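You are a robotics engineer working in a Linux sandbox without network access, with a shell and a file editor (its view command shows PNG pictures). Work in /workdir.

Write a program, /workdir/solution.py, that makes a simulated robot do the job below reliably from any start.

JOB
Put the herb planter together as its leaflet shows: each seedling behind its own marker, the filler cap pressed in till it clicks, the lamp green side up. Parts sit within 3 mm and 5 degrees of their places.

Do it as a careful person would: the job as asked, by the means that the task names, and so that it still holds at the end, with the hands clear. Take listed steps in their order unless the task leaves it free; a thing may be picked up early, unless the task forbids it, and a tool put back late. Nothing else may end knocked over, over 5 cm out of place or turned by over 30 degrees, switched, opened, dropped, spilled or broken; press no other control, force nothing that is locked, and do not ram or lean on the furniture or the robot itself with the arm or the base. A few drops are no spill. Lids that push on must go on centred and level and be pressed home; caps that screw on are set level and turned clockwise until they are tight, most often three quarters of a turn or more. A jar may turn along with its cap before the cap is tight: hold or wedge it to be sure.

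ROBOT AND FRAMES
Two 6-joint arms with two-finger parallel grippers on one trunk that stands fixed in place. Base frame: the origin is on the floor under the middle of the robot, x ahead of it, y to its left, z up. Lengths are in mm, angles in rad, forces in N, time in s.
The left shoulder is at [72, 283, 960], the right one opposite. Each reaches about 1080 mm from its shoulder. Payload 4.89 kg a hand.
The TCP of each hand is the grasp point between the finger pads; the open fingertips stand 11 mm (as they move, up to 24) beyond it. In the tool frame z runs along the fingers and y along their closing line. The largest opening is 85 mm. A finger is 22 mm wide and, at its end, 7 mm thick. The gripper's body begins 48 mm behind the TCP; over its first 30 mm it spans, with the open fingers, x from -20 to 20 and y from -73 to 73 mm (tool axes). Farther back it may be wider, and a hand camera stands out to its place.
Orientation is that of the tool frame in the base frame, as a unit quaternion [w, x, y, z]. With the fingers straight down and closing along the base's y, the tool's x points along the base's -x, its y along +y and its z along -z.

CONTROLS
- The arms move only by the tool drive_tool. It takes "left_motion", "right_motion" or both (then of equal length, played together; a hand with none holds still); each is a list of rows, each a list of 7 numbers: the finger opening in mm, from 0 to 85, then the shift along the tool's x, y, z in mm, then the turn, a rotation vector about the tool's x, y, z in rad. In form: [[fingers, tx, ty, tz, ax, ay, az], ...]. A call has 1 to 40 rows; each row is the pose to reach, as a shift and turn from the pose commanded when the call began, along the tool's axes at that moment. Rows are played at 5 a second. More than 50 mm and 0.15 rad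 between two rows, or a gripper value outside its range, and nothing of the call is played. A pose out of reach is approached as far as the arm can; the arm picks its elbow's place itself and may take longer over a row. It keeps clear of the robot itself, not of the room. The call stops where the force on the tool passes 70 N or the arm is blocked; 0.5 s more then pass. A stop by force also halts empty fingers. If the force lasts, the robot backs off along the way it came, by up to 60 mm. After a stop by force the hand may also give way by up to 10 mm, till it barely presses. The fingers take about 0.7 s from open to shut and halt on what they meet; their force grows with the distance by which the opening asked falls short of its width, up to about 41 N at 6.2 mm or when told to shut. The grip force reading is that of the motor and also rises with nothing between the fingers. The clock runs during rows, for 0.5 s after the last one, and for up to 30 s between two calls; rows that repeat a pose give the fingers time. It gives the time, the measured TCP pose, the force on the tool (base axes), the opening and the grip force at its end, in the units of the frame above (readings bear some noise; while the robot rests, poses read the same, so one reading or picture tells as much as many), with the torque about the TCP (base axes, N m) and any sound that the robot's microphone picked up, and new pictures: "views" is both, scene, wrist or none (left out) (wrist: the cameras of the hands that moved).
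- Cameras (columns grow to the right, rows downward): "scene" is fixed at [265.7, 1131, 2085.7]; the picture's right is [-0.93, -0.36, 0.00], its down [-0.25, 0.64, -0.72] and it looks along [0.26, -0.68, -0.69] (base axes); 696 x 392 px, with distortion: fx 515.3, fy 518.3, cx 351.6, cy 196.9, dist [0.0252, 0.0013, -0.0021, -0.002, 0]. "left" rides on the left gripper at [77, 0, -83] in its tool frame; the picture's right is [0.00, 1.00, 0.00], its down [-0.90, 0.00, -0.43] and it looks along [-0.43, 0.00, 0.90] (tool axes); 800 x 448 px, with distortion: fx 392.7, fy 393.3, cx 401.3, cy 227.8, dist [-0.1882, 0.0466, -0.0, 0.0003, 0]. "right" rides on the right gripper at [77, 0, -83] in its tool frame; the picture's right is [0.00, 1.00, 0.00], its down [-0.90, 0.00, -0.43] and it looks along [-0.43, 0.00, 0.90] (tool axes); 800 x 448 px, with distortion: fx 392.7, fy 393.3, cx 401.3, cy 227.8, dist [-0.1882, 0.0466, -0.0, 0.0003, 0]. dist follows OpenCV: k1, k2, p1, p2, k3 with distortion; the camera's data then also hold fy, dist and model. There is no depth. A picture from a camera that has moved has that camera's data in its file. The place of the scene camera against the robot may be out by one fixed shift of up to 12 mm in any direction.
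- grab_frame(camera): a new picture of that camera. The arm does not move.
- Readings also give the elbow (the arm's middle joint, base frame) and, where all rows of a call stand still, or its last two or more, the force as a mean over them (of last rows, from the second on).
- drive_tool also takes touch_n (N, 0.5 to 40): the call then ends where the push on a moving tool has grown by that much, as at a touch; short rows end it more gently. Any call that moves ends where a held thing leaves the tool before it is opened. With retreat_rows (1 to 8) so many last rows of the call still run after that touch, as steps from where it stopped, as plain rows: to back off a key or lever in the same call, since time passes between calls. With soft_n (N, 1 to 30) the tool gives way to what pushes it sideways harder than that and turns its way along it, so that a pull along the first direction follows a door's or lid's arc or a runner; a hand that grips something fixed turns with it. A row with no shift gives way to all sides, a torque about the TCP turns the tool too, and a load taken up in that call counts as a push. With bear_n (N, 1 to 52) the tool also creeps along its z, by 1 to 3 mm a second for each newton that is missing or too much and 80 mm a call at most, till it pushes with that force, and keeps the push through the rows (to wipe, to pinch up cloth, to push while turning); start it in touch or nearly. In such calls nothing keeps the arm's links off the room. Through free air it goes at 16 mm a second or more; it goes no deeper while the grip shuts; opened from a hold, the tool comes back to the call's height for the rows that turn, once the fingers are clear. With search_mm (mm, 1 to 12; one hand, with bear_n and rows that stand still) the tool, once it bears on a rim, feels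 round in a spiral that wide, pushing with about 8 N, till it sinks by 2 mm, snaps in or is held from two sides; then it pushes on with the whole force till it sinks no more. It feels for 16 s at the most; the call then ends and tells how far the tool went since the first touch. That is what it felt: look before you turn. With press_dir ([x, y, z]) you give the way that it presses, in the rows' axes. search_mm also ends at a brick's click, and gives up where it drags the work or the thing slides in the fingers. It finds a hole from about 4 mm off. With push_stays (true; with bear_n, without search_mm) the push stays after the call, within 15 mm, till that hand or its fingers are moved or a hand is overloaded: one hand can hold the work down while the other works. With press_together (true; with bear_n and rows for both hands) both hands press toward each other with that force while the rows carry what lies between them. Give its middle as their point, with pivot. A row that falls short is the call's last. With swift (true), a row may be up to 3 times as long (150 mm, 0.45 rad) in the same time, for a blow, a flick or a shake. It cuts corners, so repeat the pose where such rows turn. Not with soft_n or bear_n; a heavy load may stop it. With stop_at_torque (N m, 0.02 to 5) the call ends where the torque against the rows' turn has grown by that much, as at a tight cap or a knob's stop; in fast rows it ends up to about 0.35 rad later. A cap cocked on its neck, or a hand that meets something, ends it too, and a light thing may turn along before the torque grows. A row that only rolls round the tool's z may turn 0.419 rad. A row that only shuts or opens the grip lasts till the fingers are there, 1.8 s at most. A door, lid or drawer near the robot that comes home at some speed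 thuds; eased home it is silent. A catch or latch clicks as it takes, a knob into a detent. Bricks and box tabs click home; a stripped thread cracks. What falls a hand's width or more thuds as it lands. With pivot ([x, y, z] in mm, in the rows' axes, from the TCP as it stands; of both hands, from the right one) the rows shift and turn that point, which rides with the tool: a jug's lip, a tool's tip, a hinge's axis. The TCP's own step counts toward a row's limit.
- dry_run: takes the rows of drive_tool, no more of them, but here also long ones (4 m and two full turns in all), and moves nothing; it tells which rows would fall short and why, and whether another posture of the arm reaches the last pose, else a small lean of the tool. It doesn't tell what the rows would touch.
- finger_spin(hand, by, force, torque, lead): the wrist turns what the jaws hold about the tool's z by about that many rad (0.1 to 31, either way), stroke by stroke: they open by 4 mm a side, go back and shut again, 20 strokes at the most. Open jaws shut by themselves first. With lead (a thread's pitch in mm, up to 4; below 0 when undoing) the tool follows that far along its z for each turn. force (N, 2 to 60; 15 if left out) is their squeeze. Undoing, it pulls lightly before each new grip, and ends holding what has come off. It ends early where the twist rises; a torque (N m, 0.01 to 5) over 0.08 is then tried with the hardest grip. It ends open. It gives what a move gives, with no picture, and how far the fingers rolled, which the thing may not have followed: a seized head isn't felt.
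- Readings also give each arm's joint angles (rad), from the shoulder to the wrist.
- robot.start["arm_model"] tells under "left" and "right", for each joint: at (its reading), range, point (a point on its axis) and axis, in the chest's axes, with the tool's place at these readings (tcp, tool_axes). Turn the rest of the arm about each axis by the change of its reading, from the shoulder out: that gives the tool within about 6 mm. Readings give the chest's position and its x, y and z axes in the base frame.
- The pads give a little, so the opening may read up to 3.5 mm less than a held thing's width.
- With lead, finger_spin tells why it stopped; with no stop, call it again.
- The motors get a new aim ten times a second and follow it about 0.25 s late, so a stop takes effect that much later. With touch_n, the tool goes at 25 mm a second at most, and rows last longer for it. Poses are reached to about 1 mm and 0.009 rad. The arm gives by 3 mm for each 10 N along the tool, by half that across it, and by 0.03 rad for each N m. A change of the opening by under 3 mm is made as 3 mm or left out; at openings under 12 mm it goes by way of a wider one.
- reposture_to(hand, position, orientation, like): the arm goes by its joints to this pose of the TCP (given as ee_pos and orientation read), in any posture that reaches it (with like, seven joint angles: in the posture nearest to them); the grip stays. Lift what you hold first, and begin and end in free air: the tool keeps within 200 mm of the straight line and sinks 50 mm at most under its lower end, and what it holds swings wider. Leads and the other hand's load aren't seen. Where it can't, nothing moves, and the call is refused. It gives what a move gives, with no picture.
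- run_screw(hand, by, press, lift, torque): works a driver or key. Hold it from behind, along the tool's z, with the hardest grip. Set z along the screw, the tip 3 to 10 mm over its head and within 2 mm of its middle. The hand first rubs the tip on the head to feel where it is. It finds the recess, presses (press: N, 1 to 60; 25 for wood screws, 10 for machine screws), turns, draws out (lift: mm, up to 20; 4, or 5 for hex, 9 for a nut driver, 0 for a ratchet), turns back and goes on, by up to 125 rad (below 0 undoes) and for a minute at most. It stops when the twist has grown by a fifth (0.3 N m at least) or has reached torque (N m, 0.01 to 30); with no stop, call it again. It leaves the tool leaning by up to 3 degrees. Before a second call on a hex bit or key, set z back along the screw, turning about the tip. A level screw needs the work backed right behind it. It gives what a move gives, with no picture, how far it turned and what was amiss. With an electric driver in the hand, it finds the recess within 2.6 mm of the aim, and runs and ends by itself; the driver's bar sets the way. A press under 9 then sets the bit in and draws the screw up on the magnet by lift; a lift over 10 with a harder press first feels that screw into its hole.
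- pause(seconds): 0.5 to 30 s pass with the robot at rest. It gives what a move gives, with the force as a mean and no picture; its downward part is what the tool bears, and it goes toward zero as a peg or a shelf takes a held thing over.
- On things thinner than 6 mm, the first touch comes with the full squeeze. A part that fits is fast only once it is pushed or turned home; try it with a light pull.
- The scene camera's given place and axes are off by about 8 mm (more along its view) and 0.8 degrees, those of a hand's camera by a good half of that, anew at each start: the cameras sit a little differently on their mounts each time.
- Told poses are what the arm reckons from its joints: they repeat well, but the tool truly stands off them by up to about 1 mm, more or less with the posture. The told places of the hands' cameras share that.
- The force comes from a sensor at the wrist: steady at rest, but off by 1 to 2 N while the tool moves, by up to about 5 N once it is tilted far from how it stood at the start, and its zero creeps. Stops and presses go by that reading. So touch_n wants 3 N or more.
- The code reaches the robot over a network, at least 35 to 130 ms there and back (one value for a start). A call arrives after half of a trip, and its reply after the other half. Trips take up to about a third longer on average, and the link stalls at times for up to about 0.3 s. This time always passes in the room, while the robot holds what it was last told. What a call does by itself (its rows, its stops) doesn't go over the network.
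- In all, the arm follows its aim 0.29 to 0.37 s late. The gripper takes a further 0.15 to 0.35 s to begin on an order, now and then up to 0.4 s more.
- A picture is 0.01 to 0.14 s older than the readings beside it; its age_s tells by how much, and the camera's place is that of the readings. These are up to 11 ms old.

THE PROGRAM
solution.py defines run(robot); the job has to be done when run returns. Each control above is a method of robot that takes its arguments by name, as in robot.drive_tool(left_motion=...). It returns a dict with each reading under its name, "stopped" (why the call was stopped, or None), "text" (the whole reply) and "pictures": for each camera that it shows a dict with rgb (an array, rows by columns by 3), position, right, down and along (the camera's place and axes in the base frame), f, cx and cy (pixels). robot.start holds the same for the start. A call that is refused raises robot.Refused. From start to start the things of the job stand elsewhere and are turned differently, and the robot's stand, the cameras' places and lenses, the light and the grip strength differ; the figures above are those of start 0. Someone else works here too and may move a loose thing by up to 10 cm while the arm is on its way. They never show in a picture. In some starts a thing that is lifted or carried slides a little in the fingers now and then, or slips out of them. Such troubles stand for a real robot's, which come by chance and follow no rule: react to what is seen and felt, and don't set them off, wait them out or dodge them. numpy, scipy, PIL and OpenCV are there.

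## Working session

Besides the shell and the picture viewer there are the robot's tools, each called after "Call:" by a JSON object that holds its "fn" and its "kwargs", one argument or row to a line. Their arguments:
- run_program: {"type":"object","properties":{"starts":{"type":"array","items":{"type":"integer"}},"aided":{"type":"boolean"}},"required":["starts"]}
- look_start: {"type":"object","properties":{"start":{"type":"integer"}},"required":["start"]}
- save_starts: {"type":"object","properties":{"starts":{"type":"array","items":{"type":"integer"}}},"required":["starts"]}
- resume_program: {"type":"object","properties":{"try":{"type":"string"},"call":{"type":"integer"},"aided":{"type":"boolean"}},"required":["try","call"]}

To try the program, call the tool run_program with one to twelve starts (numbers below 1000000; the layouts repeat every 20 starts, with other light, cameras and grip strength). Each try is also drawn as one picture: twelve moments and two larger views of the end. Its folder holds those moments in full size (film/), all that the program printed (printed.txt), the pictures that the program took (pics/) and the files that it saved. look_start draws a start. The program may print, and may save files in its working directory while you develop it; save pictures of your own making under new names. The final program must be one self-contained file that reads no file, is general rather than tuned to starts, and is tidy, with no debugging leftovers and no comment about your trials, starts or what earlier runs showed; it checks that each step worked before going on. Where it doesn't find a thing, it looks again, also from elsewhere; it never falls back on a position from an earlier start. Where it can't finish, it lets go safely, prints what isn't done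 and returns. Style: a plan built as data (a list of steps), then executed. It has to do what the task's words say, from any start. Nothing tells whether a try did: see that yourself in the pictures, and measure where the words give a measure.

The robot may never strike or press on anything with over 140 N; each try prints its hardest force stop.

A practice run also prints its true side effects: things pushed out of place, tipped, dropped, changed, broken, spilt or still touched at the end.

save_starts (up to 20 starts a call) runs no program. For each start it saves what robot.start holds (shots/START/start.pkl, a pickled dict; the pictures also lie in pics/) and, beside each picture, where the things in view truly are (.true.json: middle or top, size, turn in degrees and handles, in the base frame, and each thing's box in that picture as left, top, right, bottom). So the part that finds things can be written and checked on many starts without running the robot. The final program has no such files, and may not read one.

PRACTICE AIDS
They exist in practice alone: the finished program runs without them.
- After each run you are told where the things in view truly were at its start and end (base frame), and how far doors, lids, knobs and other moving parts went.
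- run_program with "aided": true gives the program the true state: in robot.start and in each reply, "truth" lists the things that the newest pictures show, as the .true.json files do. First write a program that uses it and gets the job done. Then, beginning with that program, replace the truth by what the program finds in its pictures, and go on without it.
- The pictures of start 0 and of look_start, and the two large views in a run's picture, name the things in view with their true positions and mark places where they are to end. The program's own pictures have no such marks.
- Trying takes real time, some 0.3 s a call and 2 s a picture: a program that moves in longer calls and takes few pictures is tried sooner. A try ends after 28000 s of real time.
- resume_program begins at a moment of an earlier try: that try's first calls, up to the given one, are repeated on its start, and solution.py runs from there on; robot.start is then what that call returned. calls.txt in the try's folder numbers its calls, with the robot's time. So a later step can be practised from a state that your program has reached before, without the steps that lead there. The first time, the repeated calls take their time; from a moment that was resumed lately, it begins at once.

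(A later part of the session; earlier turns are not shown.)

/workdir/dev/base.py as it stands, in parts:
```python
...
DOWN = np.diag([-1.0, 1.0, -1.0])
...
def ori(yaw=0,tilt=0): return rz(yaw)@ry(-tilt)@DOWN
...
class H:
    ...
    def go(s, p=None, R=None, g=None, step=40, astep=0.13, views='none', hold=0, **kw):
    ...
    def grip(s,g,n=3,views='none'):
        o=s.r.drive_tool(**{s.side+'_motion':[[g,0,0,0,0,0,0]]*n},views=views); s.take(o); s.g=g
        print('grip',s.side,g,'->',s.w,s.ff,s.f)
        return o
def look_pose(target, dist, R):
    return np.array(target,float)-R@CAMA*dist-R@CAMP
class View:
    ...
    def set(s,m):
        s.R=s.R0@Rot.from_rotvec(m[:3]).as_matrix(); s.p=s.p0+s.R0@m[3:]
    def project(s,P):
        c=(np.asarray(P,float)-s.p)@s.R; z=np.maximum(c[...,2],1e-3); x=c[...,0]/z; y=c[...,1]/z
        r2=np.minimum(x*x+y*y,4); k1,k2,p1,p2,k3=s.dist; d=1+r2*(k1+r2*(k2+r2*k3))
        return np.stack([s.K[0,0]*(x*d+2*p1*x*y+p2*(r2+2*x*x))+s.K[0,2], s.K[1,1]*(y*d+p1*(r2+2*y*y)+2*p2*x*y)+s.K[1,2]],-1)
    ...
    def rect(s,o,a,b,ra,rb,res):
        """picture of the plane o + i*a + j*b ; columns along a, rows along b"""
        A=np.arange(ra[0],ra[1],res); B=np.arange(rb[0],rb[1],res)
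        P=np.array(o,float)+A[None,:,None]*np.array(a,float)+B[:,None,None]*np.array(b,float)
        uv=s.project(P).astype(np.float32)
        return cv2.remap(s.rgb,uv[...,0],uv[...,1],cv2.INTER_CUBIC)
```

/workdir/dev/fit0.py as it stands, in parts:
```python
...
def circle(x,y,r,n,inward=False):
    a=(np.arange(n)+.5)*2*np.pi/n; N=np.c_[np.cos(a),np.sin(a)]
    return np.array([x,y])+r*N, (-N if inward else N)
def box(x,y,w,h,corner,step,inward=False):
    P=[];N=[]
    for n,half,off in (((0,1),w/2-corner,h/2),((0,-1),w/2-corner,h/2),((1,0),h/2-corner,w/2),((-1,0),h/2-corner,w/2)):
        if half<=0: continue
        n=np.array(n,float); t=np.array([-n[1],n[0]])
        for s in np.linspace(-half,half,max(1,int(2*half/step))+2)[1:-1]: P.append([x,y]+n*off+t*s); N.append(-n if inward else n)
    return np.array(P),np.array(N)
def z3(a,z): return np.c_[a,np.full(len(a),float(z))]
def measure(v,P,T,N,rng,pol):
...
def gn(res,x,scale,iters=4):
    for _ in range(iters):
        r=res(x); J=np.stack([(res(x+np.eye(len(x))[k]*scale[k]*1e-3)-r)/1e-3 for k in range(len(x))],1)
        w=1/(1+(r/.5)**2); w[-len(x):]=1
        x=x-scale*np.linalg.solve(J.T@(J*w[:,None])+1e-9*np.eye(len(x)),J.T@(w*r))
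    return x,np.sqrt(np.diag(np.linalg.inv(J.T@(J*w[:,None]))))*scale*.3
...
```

View /workdir/v/a.jpg

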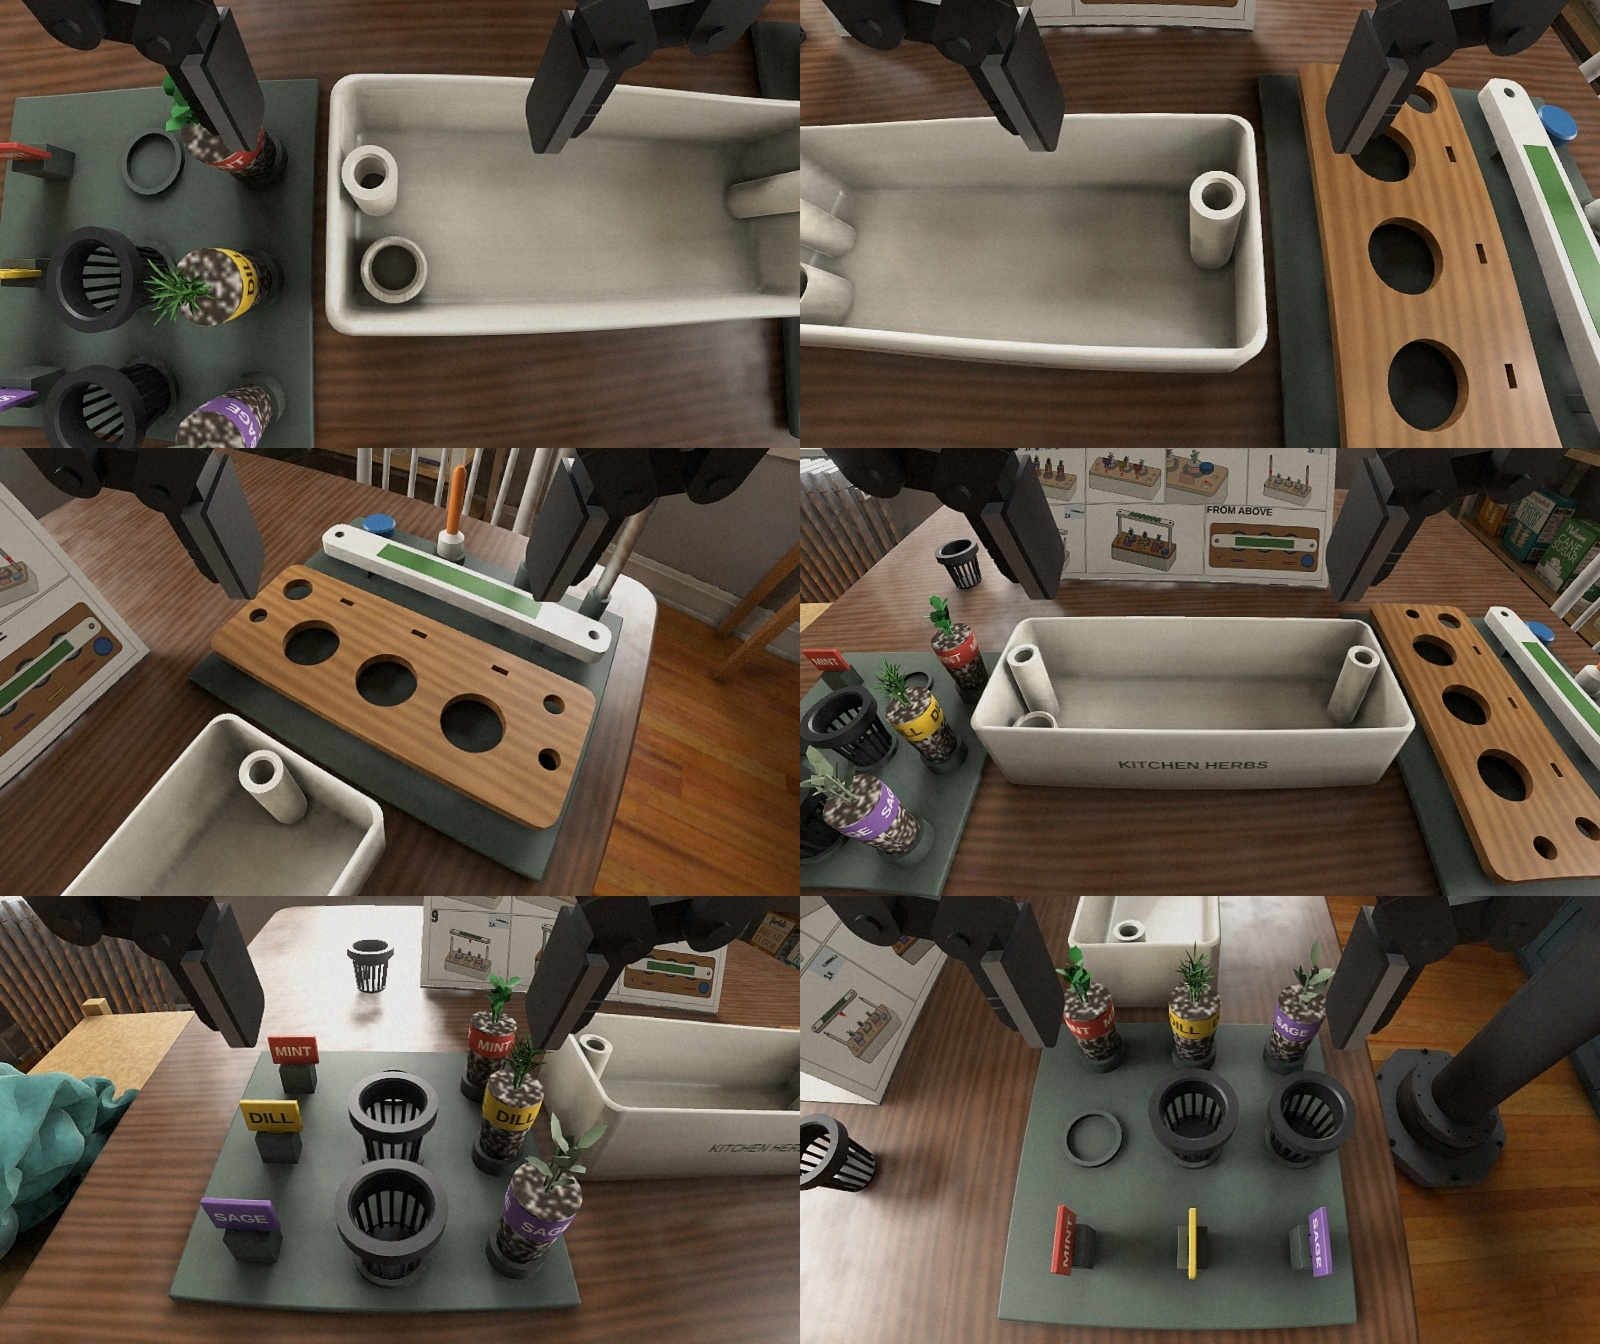

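```bash
cd /workdir; cat > dev/e3.py <<'EOF'
import sys; sys.path.insert(0,'dev')
from fit0 import *
np.set_printoptions(precision=3,suppress=True,linewidth=160)
log=pickle.load(open('runs/004_start3/log.pkl','rb'))
V=[View(list(o['pictures'].values())[0]) for o in log][9:20]
g0=np.array([131,12,7.7,-4,-120,-32,14.5,-30,300,120,0.])
names='px py pr pz fx fy fr fz L W x'.split()
def model(g):
    E=[circle(x*g[0],g[1],g[2],24,True) for x in (-1,1)]+[circle(*g[4:7],24,True)]
    P,N=box(0,0,300,120,16,6); E.append((P*[g[8]/300,g[9]/120],N))
    return np.vstack([z3(e[0],z) for e,z in zip(E,(g[3],g[3],g[7],0))]),z3(np.vstack([e[1] for e in E]),0)
def run(fz):
  g0[7]=fz
  x=np.r_[np.zeros(6),790,100,825,-np.pi/2,g0]
  sc=np.r_[[.01]*3,[5]*3,10,10,10,.05,[1]*11]
  x0=x.copy()
  def world(x):
    P,N=model(x[10:]); R=Rot.from_rotvec([0,0,x[9]]).as_matrix(); return P@R.T+x[6:9],N@R.T
  for rng in (12,8,5,3,3,3,2,2):
    M=[]
    for i,v in enumerate(V):
        v.set(x[:6]); P,N=world(x); d=v.p-P; d/=np.linalg.norm(d,axis=1)[:,None]
        f=np.sum(d*N,1); q,n,w=measure(v,P,np.cross(N,[0,0,1]),N,rng,-np.ones(len(P)))
        M.append((q,n,w*((f<0))))
    def res(x):
        r=[]; P,N=world(x)
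        for i,(v,(q,n,w)) in enumerate(zip(V,M)):
            v.set(x[:6]); r.append((np.sum((v.project(P)-q)*n,1)*w/max(1,rng/3))[w>0])
        return np.r_[np.concatenate(r),(x-x0)/sc*(.3 if rng<4 else 1)*np.where((np.arange(len(x))>=10)&(rng>6),30,1)]
    x,sd=gn(res,x,sc)
  r=res(x)[:-len(x)]
  print('mad',np.median(abs(r)),len(r)); print('mount',x[:6].tolist(),'\n sd',sd[:6]); print('pose',x[6:10],sd[6:10]); print({n:round(float(a),2) for n,a in zip(names,x[10:])})
run(-30);run(-35)
EOF
time python3 dev/e3.py
```

```text
mad 0.14950848882893392 1152
mount [0.0014130676654903831, -0.009637678018009476, -0.008291755673147572, 0.40974581596971854, 1.0683602096524791, -3.784273121985553] 
 sd [0.    0.    0.    0.043 0.048 0.077]
pose [790.853 100.277 825.08   -1.571] [0.014 0.016 0.079 0.   ]
{'px': 131.17, 'py': 12.01, 'pr': 7.2, 'pz': -0.23, 'fx': -120.14, 'fy': -32.2, 'fr': 13.74, 'fz': -35.5, 'L': 300.21, 'W': 119.87, 'x': 0.0}
mad 0.14772896561496884 1151
mount [0.001433004170360394, -0.00964338212252857, -0.008313318031039855, 0.4113265704279183, 1.071504637086415, -3.7771192417214756] 
 sd [0.    0.    0.    0.043 0.048 0.077]
pose [790.852 100.277 825.084  -1.571] [0.014 0.016 0.079 0.   ]
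{'px': 131.17, 'py': 12.01, 'pr': 7.2, 'pz': -0.23, 'fx': -120.15, 'fy': -32.19, 'fr': 13.71, 'fz': -35.69, 'L': 300.21, 'W': 119.86, 'x': 0.0}
real	0m1.492s
user	0m1.652s
sys	0m0.044s
```

```bash
cd /workdir; cat > dev/e4.py <<'EOF'
import sys; sys.path.insert(0,'dev')
from fit0 import *
log=pickle.load(open('runs/004_start3/log.pkl','rb'))
mL=np.array([0.00142,-0.00964,-0.0083,0.41,1.07,-3.78]); mR=np.array([0.003,-0.007,-0.003,-1.349,-2.891,-0.089])
V=[View(list(o['pictures'].values())[0],mL if i>8 else mR) for i,o in enumerate(log)]
def side(v,x,y,z0,z1,w=35,res=.2):
    d=np.array([x,y,0])-v.p; d[2]=0; d/=np.linalg.norm(d); a=np.cross(d,[0,0,1])
    im=v.rect([x,y,0],a,[0,0,-1],(-w,w),(-z1,-z0),res)[...,::-1].copy()
    im=(255*(im/255.)**.7).astype(np.uint8)
    for z in range(z0,z1+1,10):
        r=int((z1-z)/res); cv2.line(im,(0,r),(14,r),(0,255,255),1); cv2.putText(im,str(z),(16,r+4),0,.4,(0,255,255))
    for s in range(-w+5,w,5):
        c=int((s+w)/res); cv2.line(im,(c,0),(c,8 if s%10 else 16),(0,255,255),1)
    return im
o=[.85,.28]
cv2.imwrite('v/a.jpg',np.hstack([side(V[22],825+o[0],305+o[1],740,890),side(V[23],750+o[0],305+o[1],740,890),side(V[22],825+o[0],460+o[1],740,890),side(V[22],1029+o[0],410+o[1],740,890),side(V[19],820+o[0],-320+o[1],740,890)]))
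EOF
python3 dev/e4.py
```

```text
(no output)
```

View /workdir/v/a.jpg

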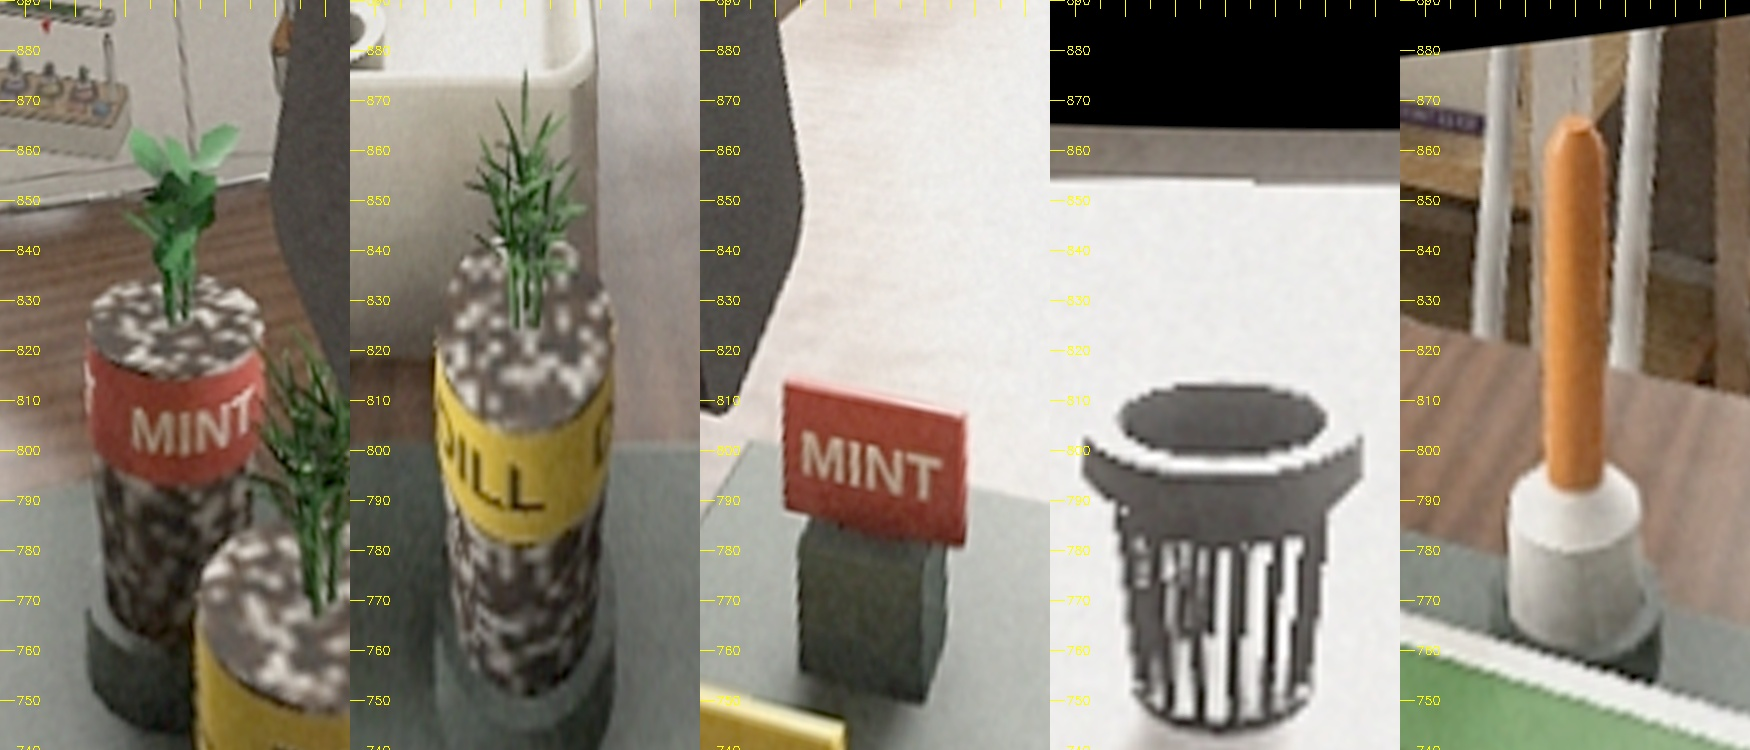

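```bash
cd /workdir; cat dev/base.py > solution.py; cat >> solution.py <<'EOF'
def run(robot):
    L=H(robot,'left'); Rr=H(robot,'right')
    log=[]
    T={}
    for t in robot.start['truth']: T.setdefault(t['name'],np.array(t['centre']))
    oR=np.array([0.05,.9,0]); oL=np.array([.85,.28,0])
    def show(h,other,name,p,R,g0,g1,lift,S):
        p=np.array(p)+(oR if h is Rr else oL)
        h.go([p[0],p[1],1010],R,g0); h.go(p+[0,0,30],R); h.go(p,R,step=10,hold=1); 
        o=h.grip(g1,5,views='wrist'); log.append((name+' grip',o)); f0=robot.pause(seconds=1)[h.side+'_contact_force']
        h.go(p+[0,0,lift],R,step=15); h.go([p[0],p[1],1010],R)
        h.go(S,R,hold=2); o=robot.pause(seconds=1); print(name,f0,o[h.side+'_contact_force'],o[h.side+'_ft_torque'],h.w,h.ff)
        log.append((name+' other',robot.grab_frame(camera=other.side))); log.append((name+' own',robot.grab_frame(camera=h.side)))
        h.go([p[0],p[1],1010],R); h.go(p+[0,0,lift],R,hold=1);h.go(p+[0,0,lift],R,hold=1); h.go(p+[0,0,-1],R,step=5,touch_n=6); print(' back',h.p-p,h.f); h.grip(g0,4); h.go([p[0],p[1],1010],R)
    R=ori(-90,64.5)
    L.go([560,300,1100]); L.go(look_pose([600,-20,980],190,R),R)
    S=np.array([600,-20,1010])
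    x,y,_=T['water-level float']; show(Rr,L,'float',[x,y,845],DOWN,35,0,40,S+[0,0,20])
    x,y,_=T['filler cap']; show(Rr,L,'cap',[x,y,777],DOWN,50,0,30,S+[0,0,-20])
    x,y,_=T['lamp post']; show(Rr,L,'post',[x,y,920],DOWN,35,0,50,S+[0,0,50])
    x,y,_=T['grow lamp']; show(Rr,L,'lamp',[x,y,785],DOWN,50,0,30,S+[0,-30,-10])
    x,y,_=T['planter deck']; show(Rr,L,'deck',[x,y-36,783],DOWN,70,0,30,S+[0,-70,10])
    L.go([560,300,1100]); L.go([560,400,1100],DOWN)
    R=ori(90,64.5)
    Rr.go([560,-100,1100]); Rr.go(look_pose([600,200,980],170,R),R)
    S=np.array([600,200,1010])
    x,y,_=T['dill marker']; show(L,Rr,'marker',[x,y,805],DOWN,55,30,40,S)
    x,y,_=T['net cup']; show(L,Rr,'cup',[x,y,812],DOWN,70,52,30,S)
    x,y,_=T['dill seedling']; show(L,Rr,'seedling',[x,y,825],DOWN,55,34,30,S)
    pickle.dump(log,open('log.pkl','wb'))
EOF
```

```text
(no output)
```

Call:
{"fn": "run_program", "kwargs": {
  "starts": [3],
  "aided": true
}}

```text
start 3: the program ran to its end; ended at 237 s after 142 calls; force stops 0; side effects: none; picture: runs/005_start3/film.png
truly, at the start (base frame, mm): planter trough middle [790.0, 100.0, 787.0], turned -90.0 degrees; water-level float middle [820.0, -320.0, 811.0], turned -90.0 degrees; planter deck middle [790.0, -155.0, 772.0], turned 0.0 degrees; net cup middle [675.0, 380.0, 785.0], turned -90.0 degrees; sage seedling middle [675.0, 305.0, 814.0], turned -90.0 degrees; sage marker middle [675.0, 460.0, 785.0], turned -90.0 degrees; net cup middle [750.0, 380.0, 785.0], turned -90.0 degrees; dill seedling middle [750.0, 305.0, 812.0], turned -90.0 degrees; dill marker middle [750.0, 460.0, 785.0], turned -90.0 degrees; net cup middle [1029.0, 410.0, 777.0], turned 11.0 degrees; mint seedling middle [825.0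, 305.0, 810.0], turned -90.0 degrees; mint marker middle [825.0, 460.0, 785.0], turned -90.0 degrees; lamp post middle [665.0, -320.0, 857.0], turned -90.0 degrees; lamp post middle [735.0, -320.0, 857.0], turned -90.0 degrees; grow lamp middle [790.0, -267.0, 778.0], turned 0.0 degrees; filler cap middle [905.0, -317.0, 767.0], turned 0.0 degrees
truly, at the end (base frame, mm): planter trough middle [790.0, 100.0, 787.0], turned -90.0 degrees; water-level float middle [820.0, -320.0, 811.0], turned -88.0 degrees; planter deck middle [790.0, -156.0, 772.0], turned 0.0 degrees; net cup middle [674.0, 380.0, 785.0], turned -90.0 degrees; sage seedling middle [675.0, 305.0, 814.0], turned -96.0 degrees; sage marker middle [675.0, 460.0, 785.0], turned -90.0 degrees; net cup middle [750.0, 380.0, 785.0], turned -90.0 degrees; dill seedling middle [750.0, 305.0, 812.0], turned -90.0 degrees; dill marker middle [784.0, 454.0, 760.0], turned -98.0 degrees; net cup middle [1029.0, 410.0, 777.0], turned 11.0 degrees; mint seedling middle [825.0, 305.0, 810.0], turned -90.0 degrees; mint marker middle [825.0, 460.0, 785.0], turned -90.0 degrees; lamp post middle [735.0, -320.0, 857.0], turned -90.0 degrees; grow lamp middle [799.0, -266.0, 788.0], turned 0.0 degrees; filler cap middle [905.0, -324.0, 767.0], turned 22.0 degrees; seedling board middle [760.0, 390.0, 767.0], turned -90.0 degrees
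grip right 0 -> 11.9 23.7 [-2.3 -0.5 40.3]
float [-2.4, -0.4, 40.1] [0.7, -0.7, 0.2] [0.1, 0.1, 0.01] 11.9 23.9
stopped stopped in row 5 (right hand): the force on the tool changed by as much as was asked; the commanded pose now lies on the row's line, as far along as the tool got
 back [-0.35 -0.4  27.7 ] [-0.1  0.6  1.5]
grip right 35 -> 34.6 0.2 [ 0.1 -0.2  1.9]
grip right 0 -> 17.5 16.0 [-0.5 -1.8  7.7]
cap [-1.8, -6.4, 17.6] [0.2, 0.4, -0.4] [-0.03, 0.03, 0.0] 0.0 19.5
stopped stopped in row 4 (right hand): the force on the tool changed by as much as was asked; the commanded pose now lies on the row's line, as far along as the tool got
 back [ 0.15  0.   22.7 ] [0.4 0.1 0.7]
grip right 50 -> 50.4 0.0 [ 0.1  0.  -0.6]
grip right 0 -> 14.0 23.8 [-0.1 -0.4  0.2]
post [0.1, -0.5, -0.1] [0.6, -0.4, 0.0] [0.06, 0.07, 0.01] 14.0 23.1
 back [ 0.25  0.2  -0.3 ] [0.1 0.3 1.7]
grip right 35 -> 34.6 0.1 [-0.2 -0.3  0. ]
grip right 0 -> 16.1 23.6 [ 0.4 -0.3  0.4]
lamp [0.2, -0.1, 0.8] [0.4, -0.6, -1.8] [0.1, 0.06, 0.0] 16.1 23.3
 back [-0.15 -0.2   0.3 ] [-0.2 -0.7  2.5]
grip right 50 -> 50.0 0.0 [ 0.4 -0.2 -0.3]
grip right 0 -> 50.8 23.8 [-0.2 -1.1  0.2]
deck [0.7, -0.6, -0.7] [0.3, -0.8, -1.9] [0.06, 0.03, 0.0] 50.8 23.7
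 back [-0.15 -0.3   0.2 ] [-0.3 -1.   1. ]
grip right 70 -> 70.0 0.1 [ 0.2 -0.8  0.3]
grip left 30 -> 38.1 23.6 [ 0.4 -0.1  0.2]
marker [0.7, -0.5, 0.3] [-0.1, 0.3, 0.1] [-0.06, -0.01, 0.0] 38.1 23.1
stopped stopped in row 6 (left hand): the force on the tool changed by as much as was asked; the commanded pose now lies on the row's line, as far along as the tool got
 back [-0.65  0.52 23.4 ] [ 0.3 -0.2  0.9]
grip left 55 -> 54.9 0.0 [ 0.2  0.1 -0.1]
grip left 52 -> 54.2 5.3 [ 0.4 -0.1  0.6]
cup [0.1, -0.2, 1.0] [-0.1, -0.2, -0.1] [0.03, -0.03, 0.0] 54.2 5.1
 back [ 0.75  0.32 -0.1 ] [ 0.4 -0.1  1.8]
grip left 70 -> 70.0 0.0 [0.2 0.3 0. ]
grip left 34 -> 33.9 0.0 [ 0.2 -0.5  0.4]
seedling [0.1, -0.2, 0.2] [-0.1, 0.3, -0.3] [-0.05, -0.01, 0.0] 33.9 0.0
 back [ 0.05  0.12 -0.3 ] [ 0.3 -0.7  0.6]
grip left 55 -> 55.3 0.0 [ 0.3 -0.5  0.3]
```

```bash
cd /workdir; cat > dev/e5.py <<'EOF'
import sys; sys.path.insert(0,'dev')
from fit0 import *
log=pickle.load(open('runs/005_start3/log.pkl','rb'))
print(log[1][1].keys())
D={n:list(o['pictures'].values())[0]['rgb'][::-1,::-1,::-1] for n,o in log}
rows=[np.hstack([D[n+' '+k][:,150:650] for k in ('grip','other','own')]) for n in ('float','cap','post','lamp')]
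cv2.imwrite('v/a.jpg',np.vstack(rows))
rows=[np.hstack([D[n+' '+k][:,150:650] for k in ('grip','other','own')]) for n in ('deck','marker','cup','seedling')]
cv2.imwrite('v/b.jpg',np.vstack(rows))
EOF
python3 dev/e5.py
```

```text
dict_keys(['stopped', 'text', 'taken', 'truth', 'pictures'])
```

View /workdir/v/a.jpg

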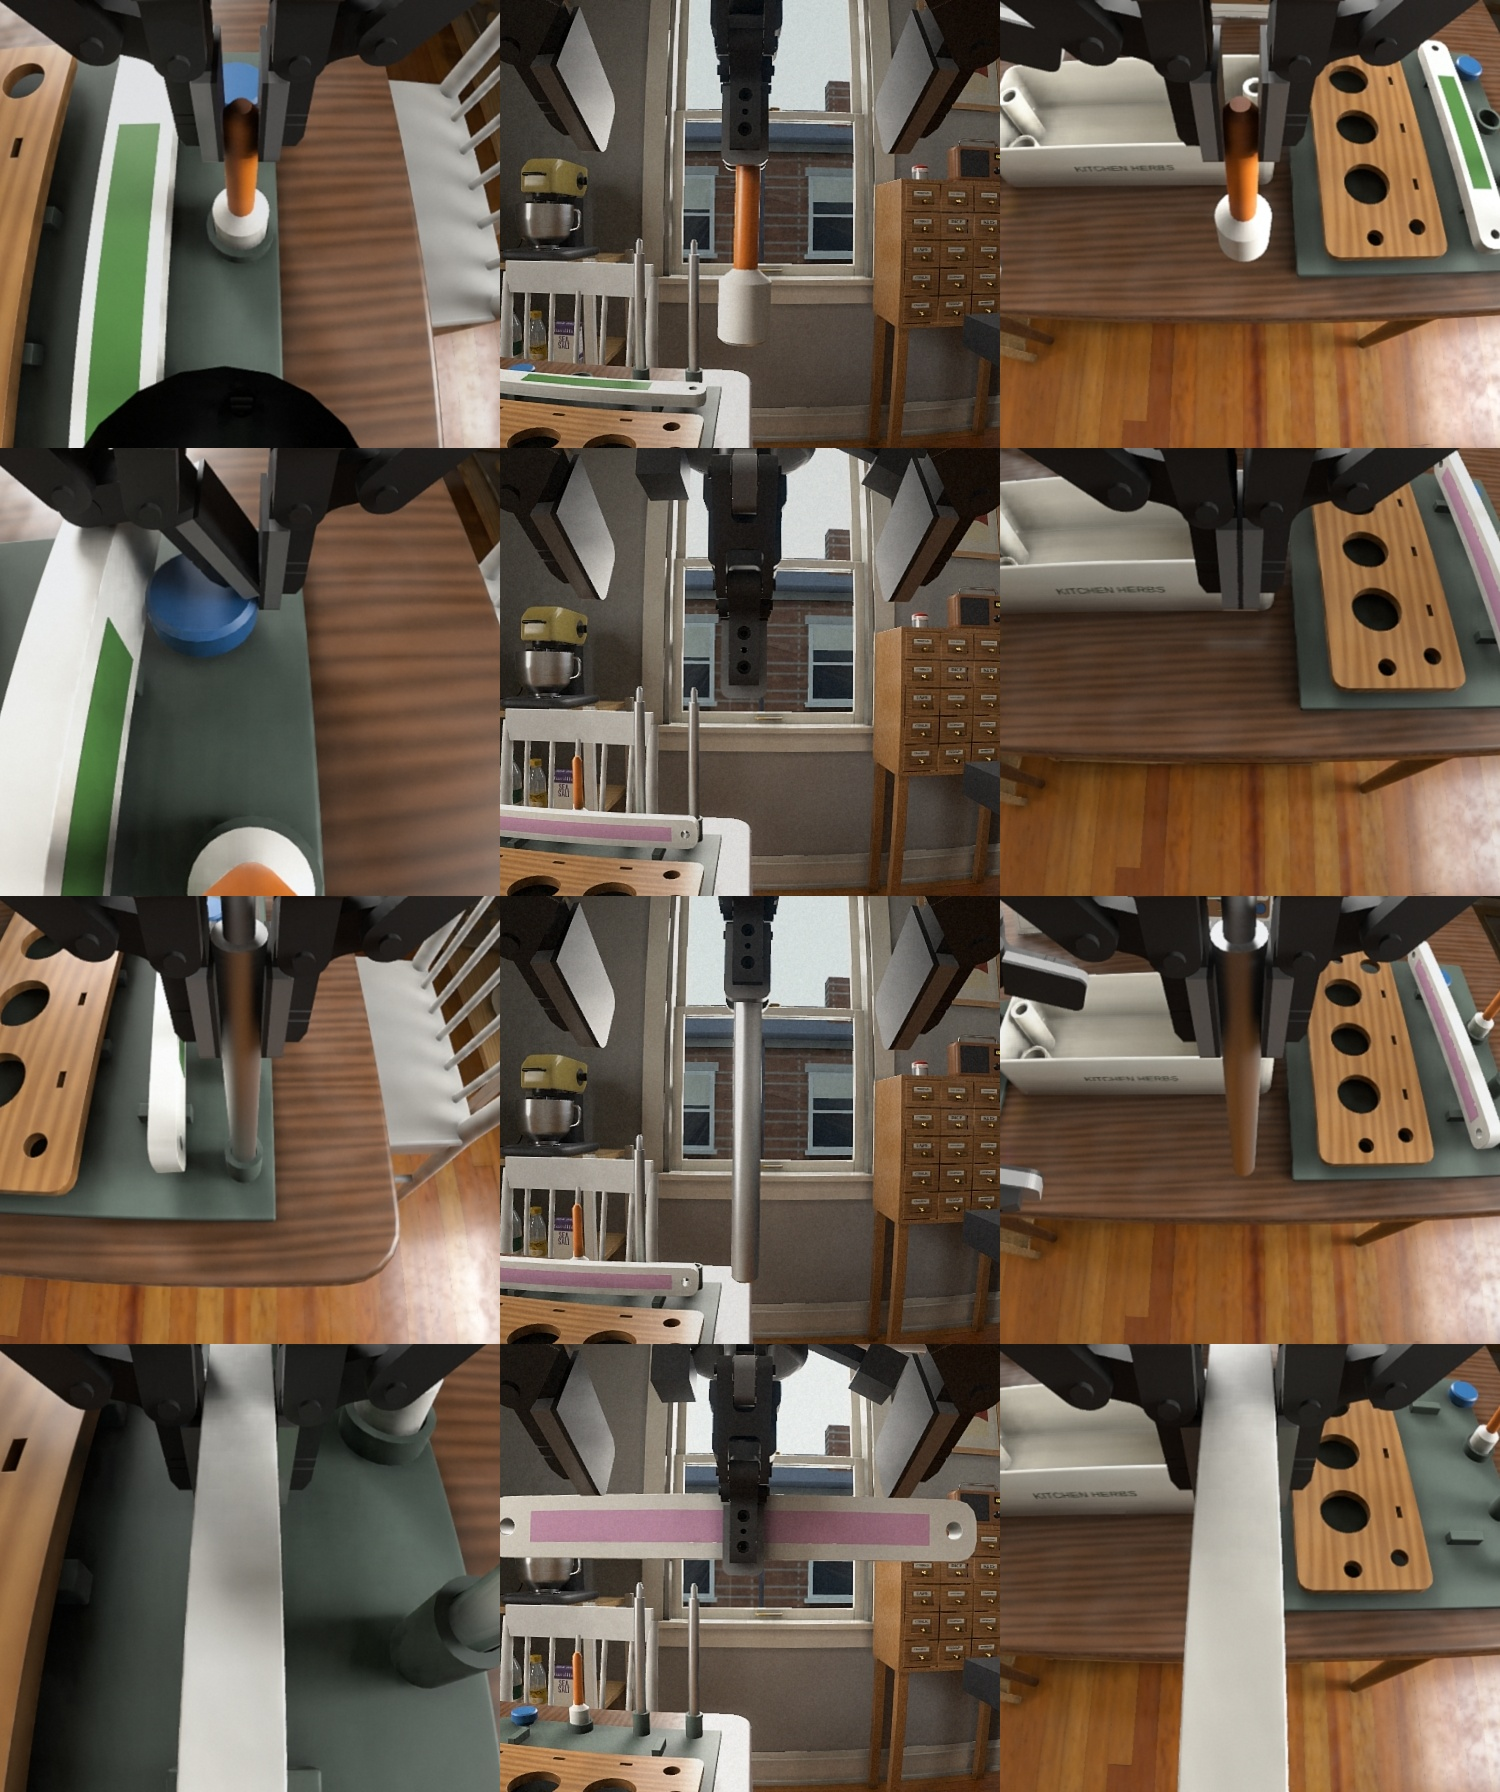

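View /workdir/v/b.jpg

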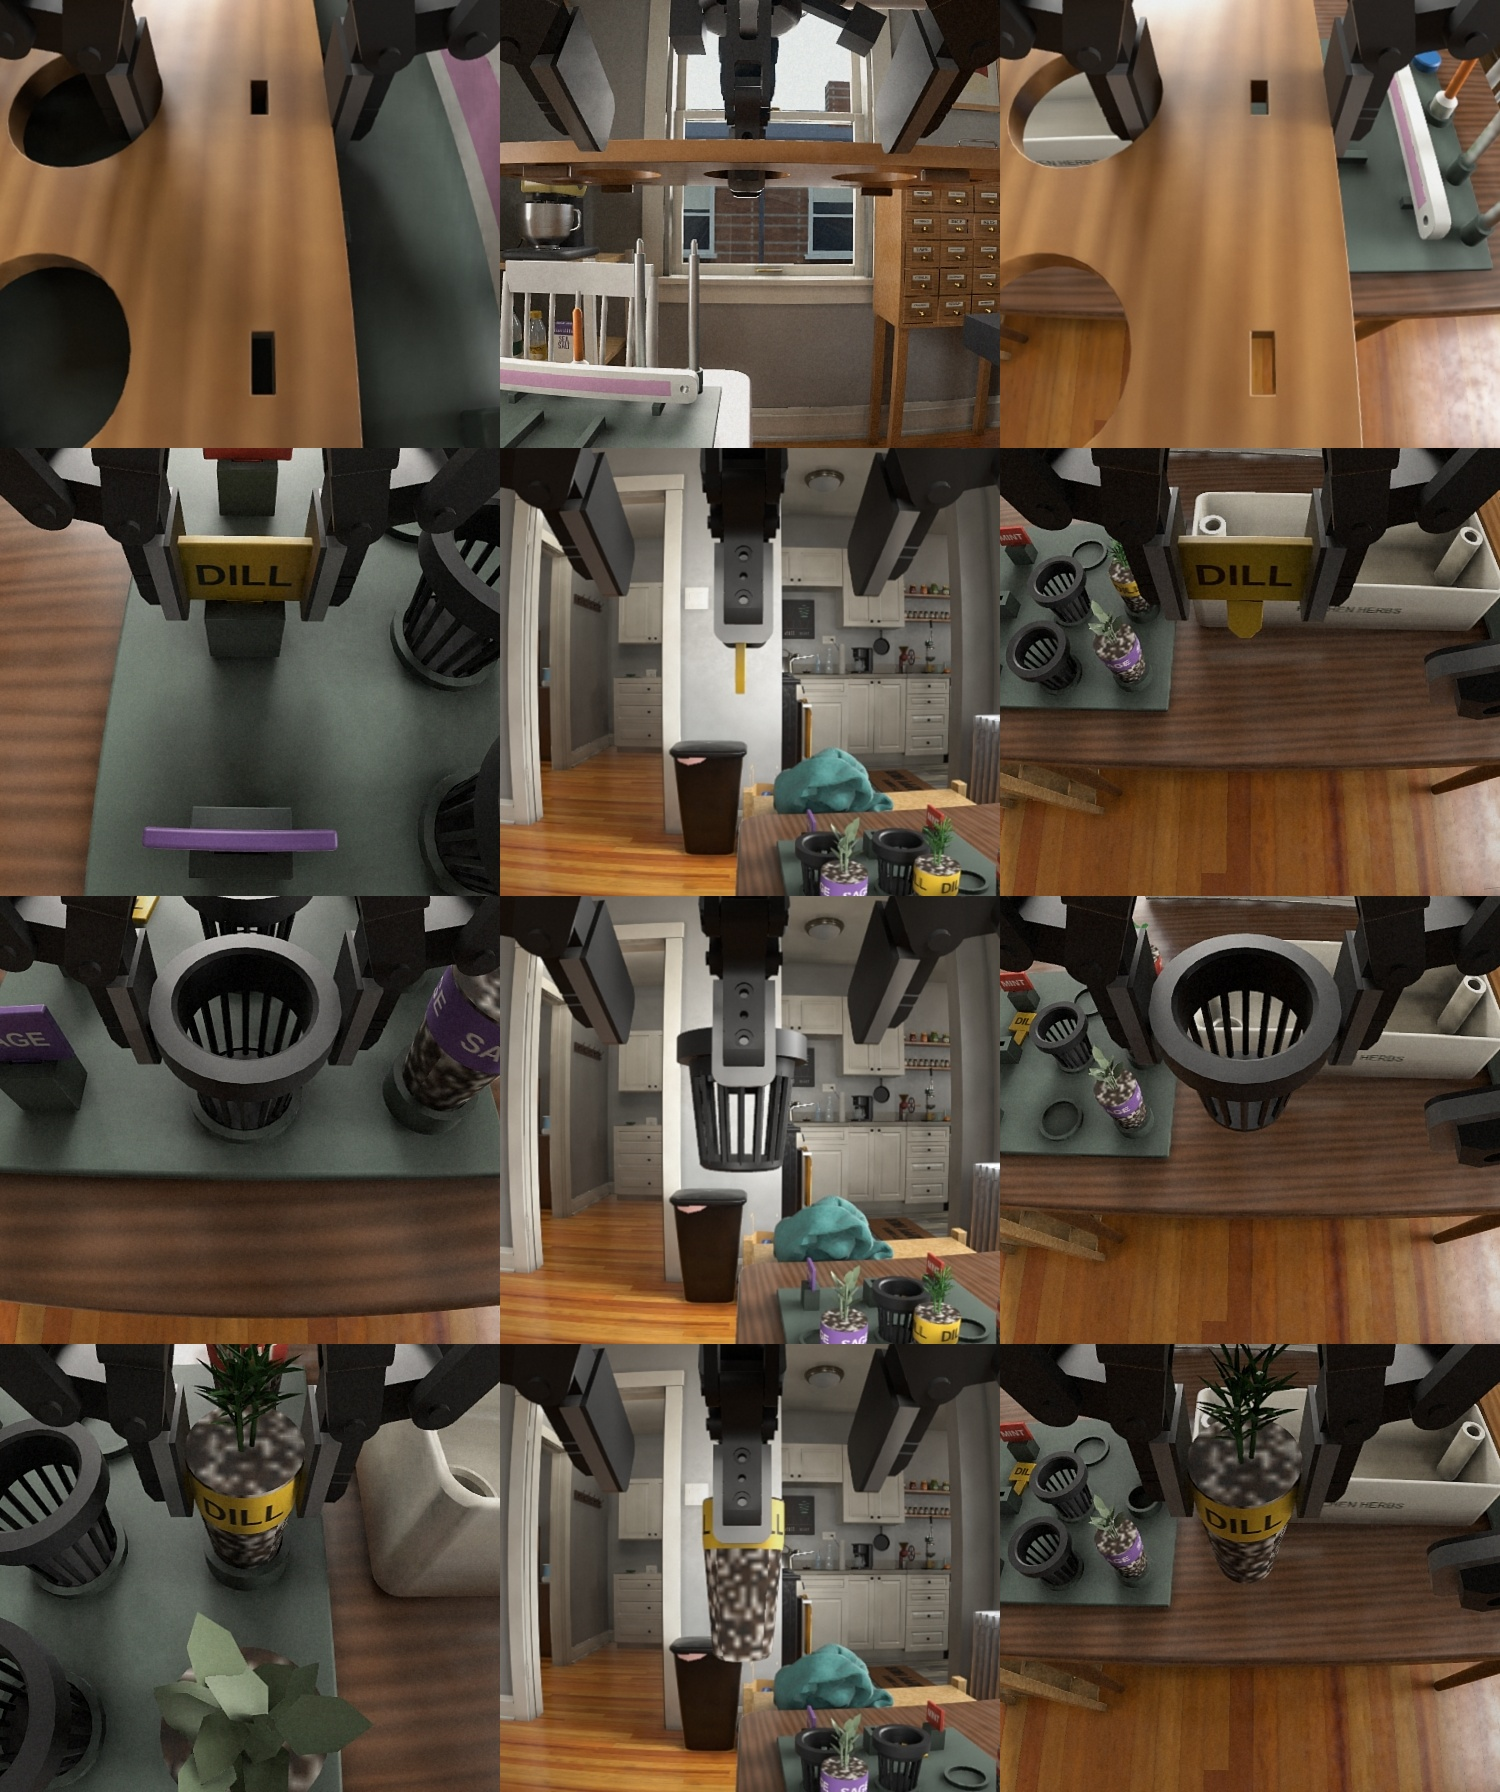

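```bash
cd /workdir; cat > dev/e6.py <<'EOF'
import sys; sys.path.insert(0,'dev')
from fit0 import *
log=dict(pickle.load(open('runs/005_start3/log.pkl','rb')))
m={'left':np.array([0.00142,-0.00964,-0.0083,0.41,1.07,-3.78]),'right':np.array([0.003,-0.007,-0.003,-1.349,-2.891,-0.089])}
def V(n):
    c,p=list(log[n]['pictures'].items())[0]; return View(p,m[c])
def tcp(n):
    c,p=list(log[n+' own']['pictures'].items())[0]; v=View(p); return v.p0+np.array([77,0,-83])
def side(n,z0,z1,w=30,res=.125,dy=0):
    v=V(n+' other'); t=tcp(n)+[0,dy,0]; print(n,t,v.p)
    im=v.rect(t,[1,0,0],[0,0,-1],(-w,w),(-z1,-z0),res)[...,::-1].copy()
    im=(255*(im/255.)**.6).astype(np.uint8)
    for z in range(z0,z1+1,5):
        r=int((z1-z)/res); cv2.line(im,(0,r),(14,r),(0,0,255),1); cv2.putText(im,str(z),(16,r+4),0,.4,(0,0,255))
    for s in range(-w+5,w,5):
        c=int((s+w)/res); cv2.line(im,(c,0),(c,8 if s%10 else 16),(0,0,255),1)
    return im
cv2.imwrite('v/a.jpg',np.hstack([side('float',-110,0,20),side('post',-200,-90,15),side('marker',-70,40,20),side('cup',-70,40,35),side('seedling',-80,30,25)]))
v=V('post other')
cv2.imwrite('v/b.jpg',np.vstack([side('deck',-30,10,150,.18,dy=36+50),side('lamp',-30,30,150,.18,dy=8), side('cap',-30,130,150,.18)]))
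EOF
python3 dev/e6.py
```

```text
float [ 600.   -19.6 1031.7] [600.0977683  173.88432846 981.35926317]
post [ 599.1  -20.1 1060.5] [600.29890313 173.68420917 981.45926258]
marker [ 600.9  199.8 1010.2] [601.6455391   30.62308006 977.50704116]
cup [ 600.9  198.5 1009.3] [601.64554715  30.72321479 977.50704132]
seedling [ 600.1  199.2 1008.8] [601.44554715  30.62321479 977.50704132]
deck [ 599.6   -4.  1019.4] [600.398578   173.78419619 981.25943135]
lamp [600.9 -41.3 999.7] [600.198578   173.78419619 981.35943135]
cap [600.6 -19.9 991. ] [600.19852486 173.68424898 981.35926278]
```

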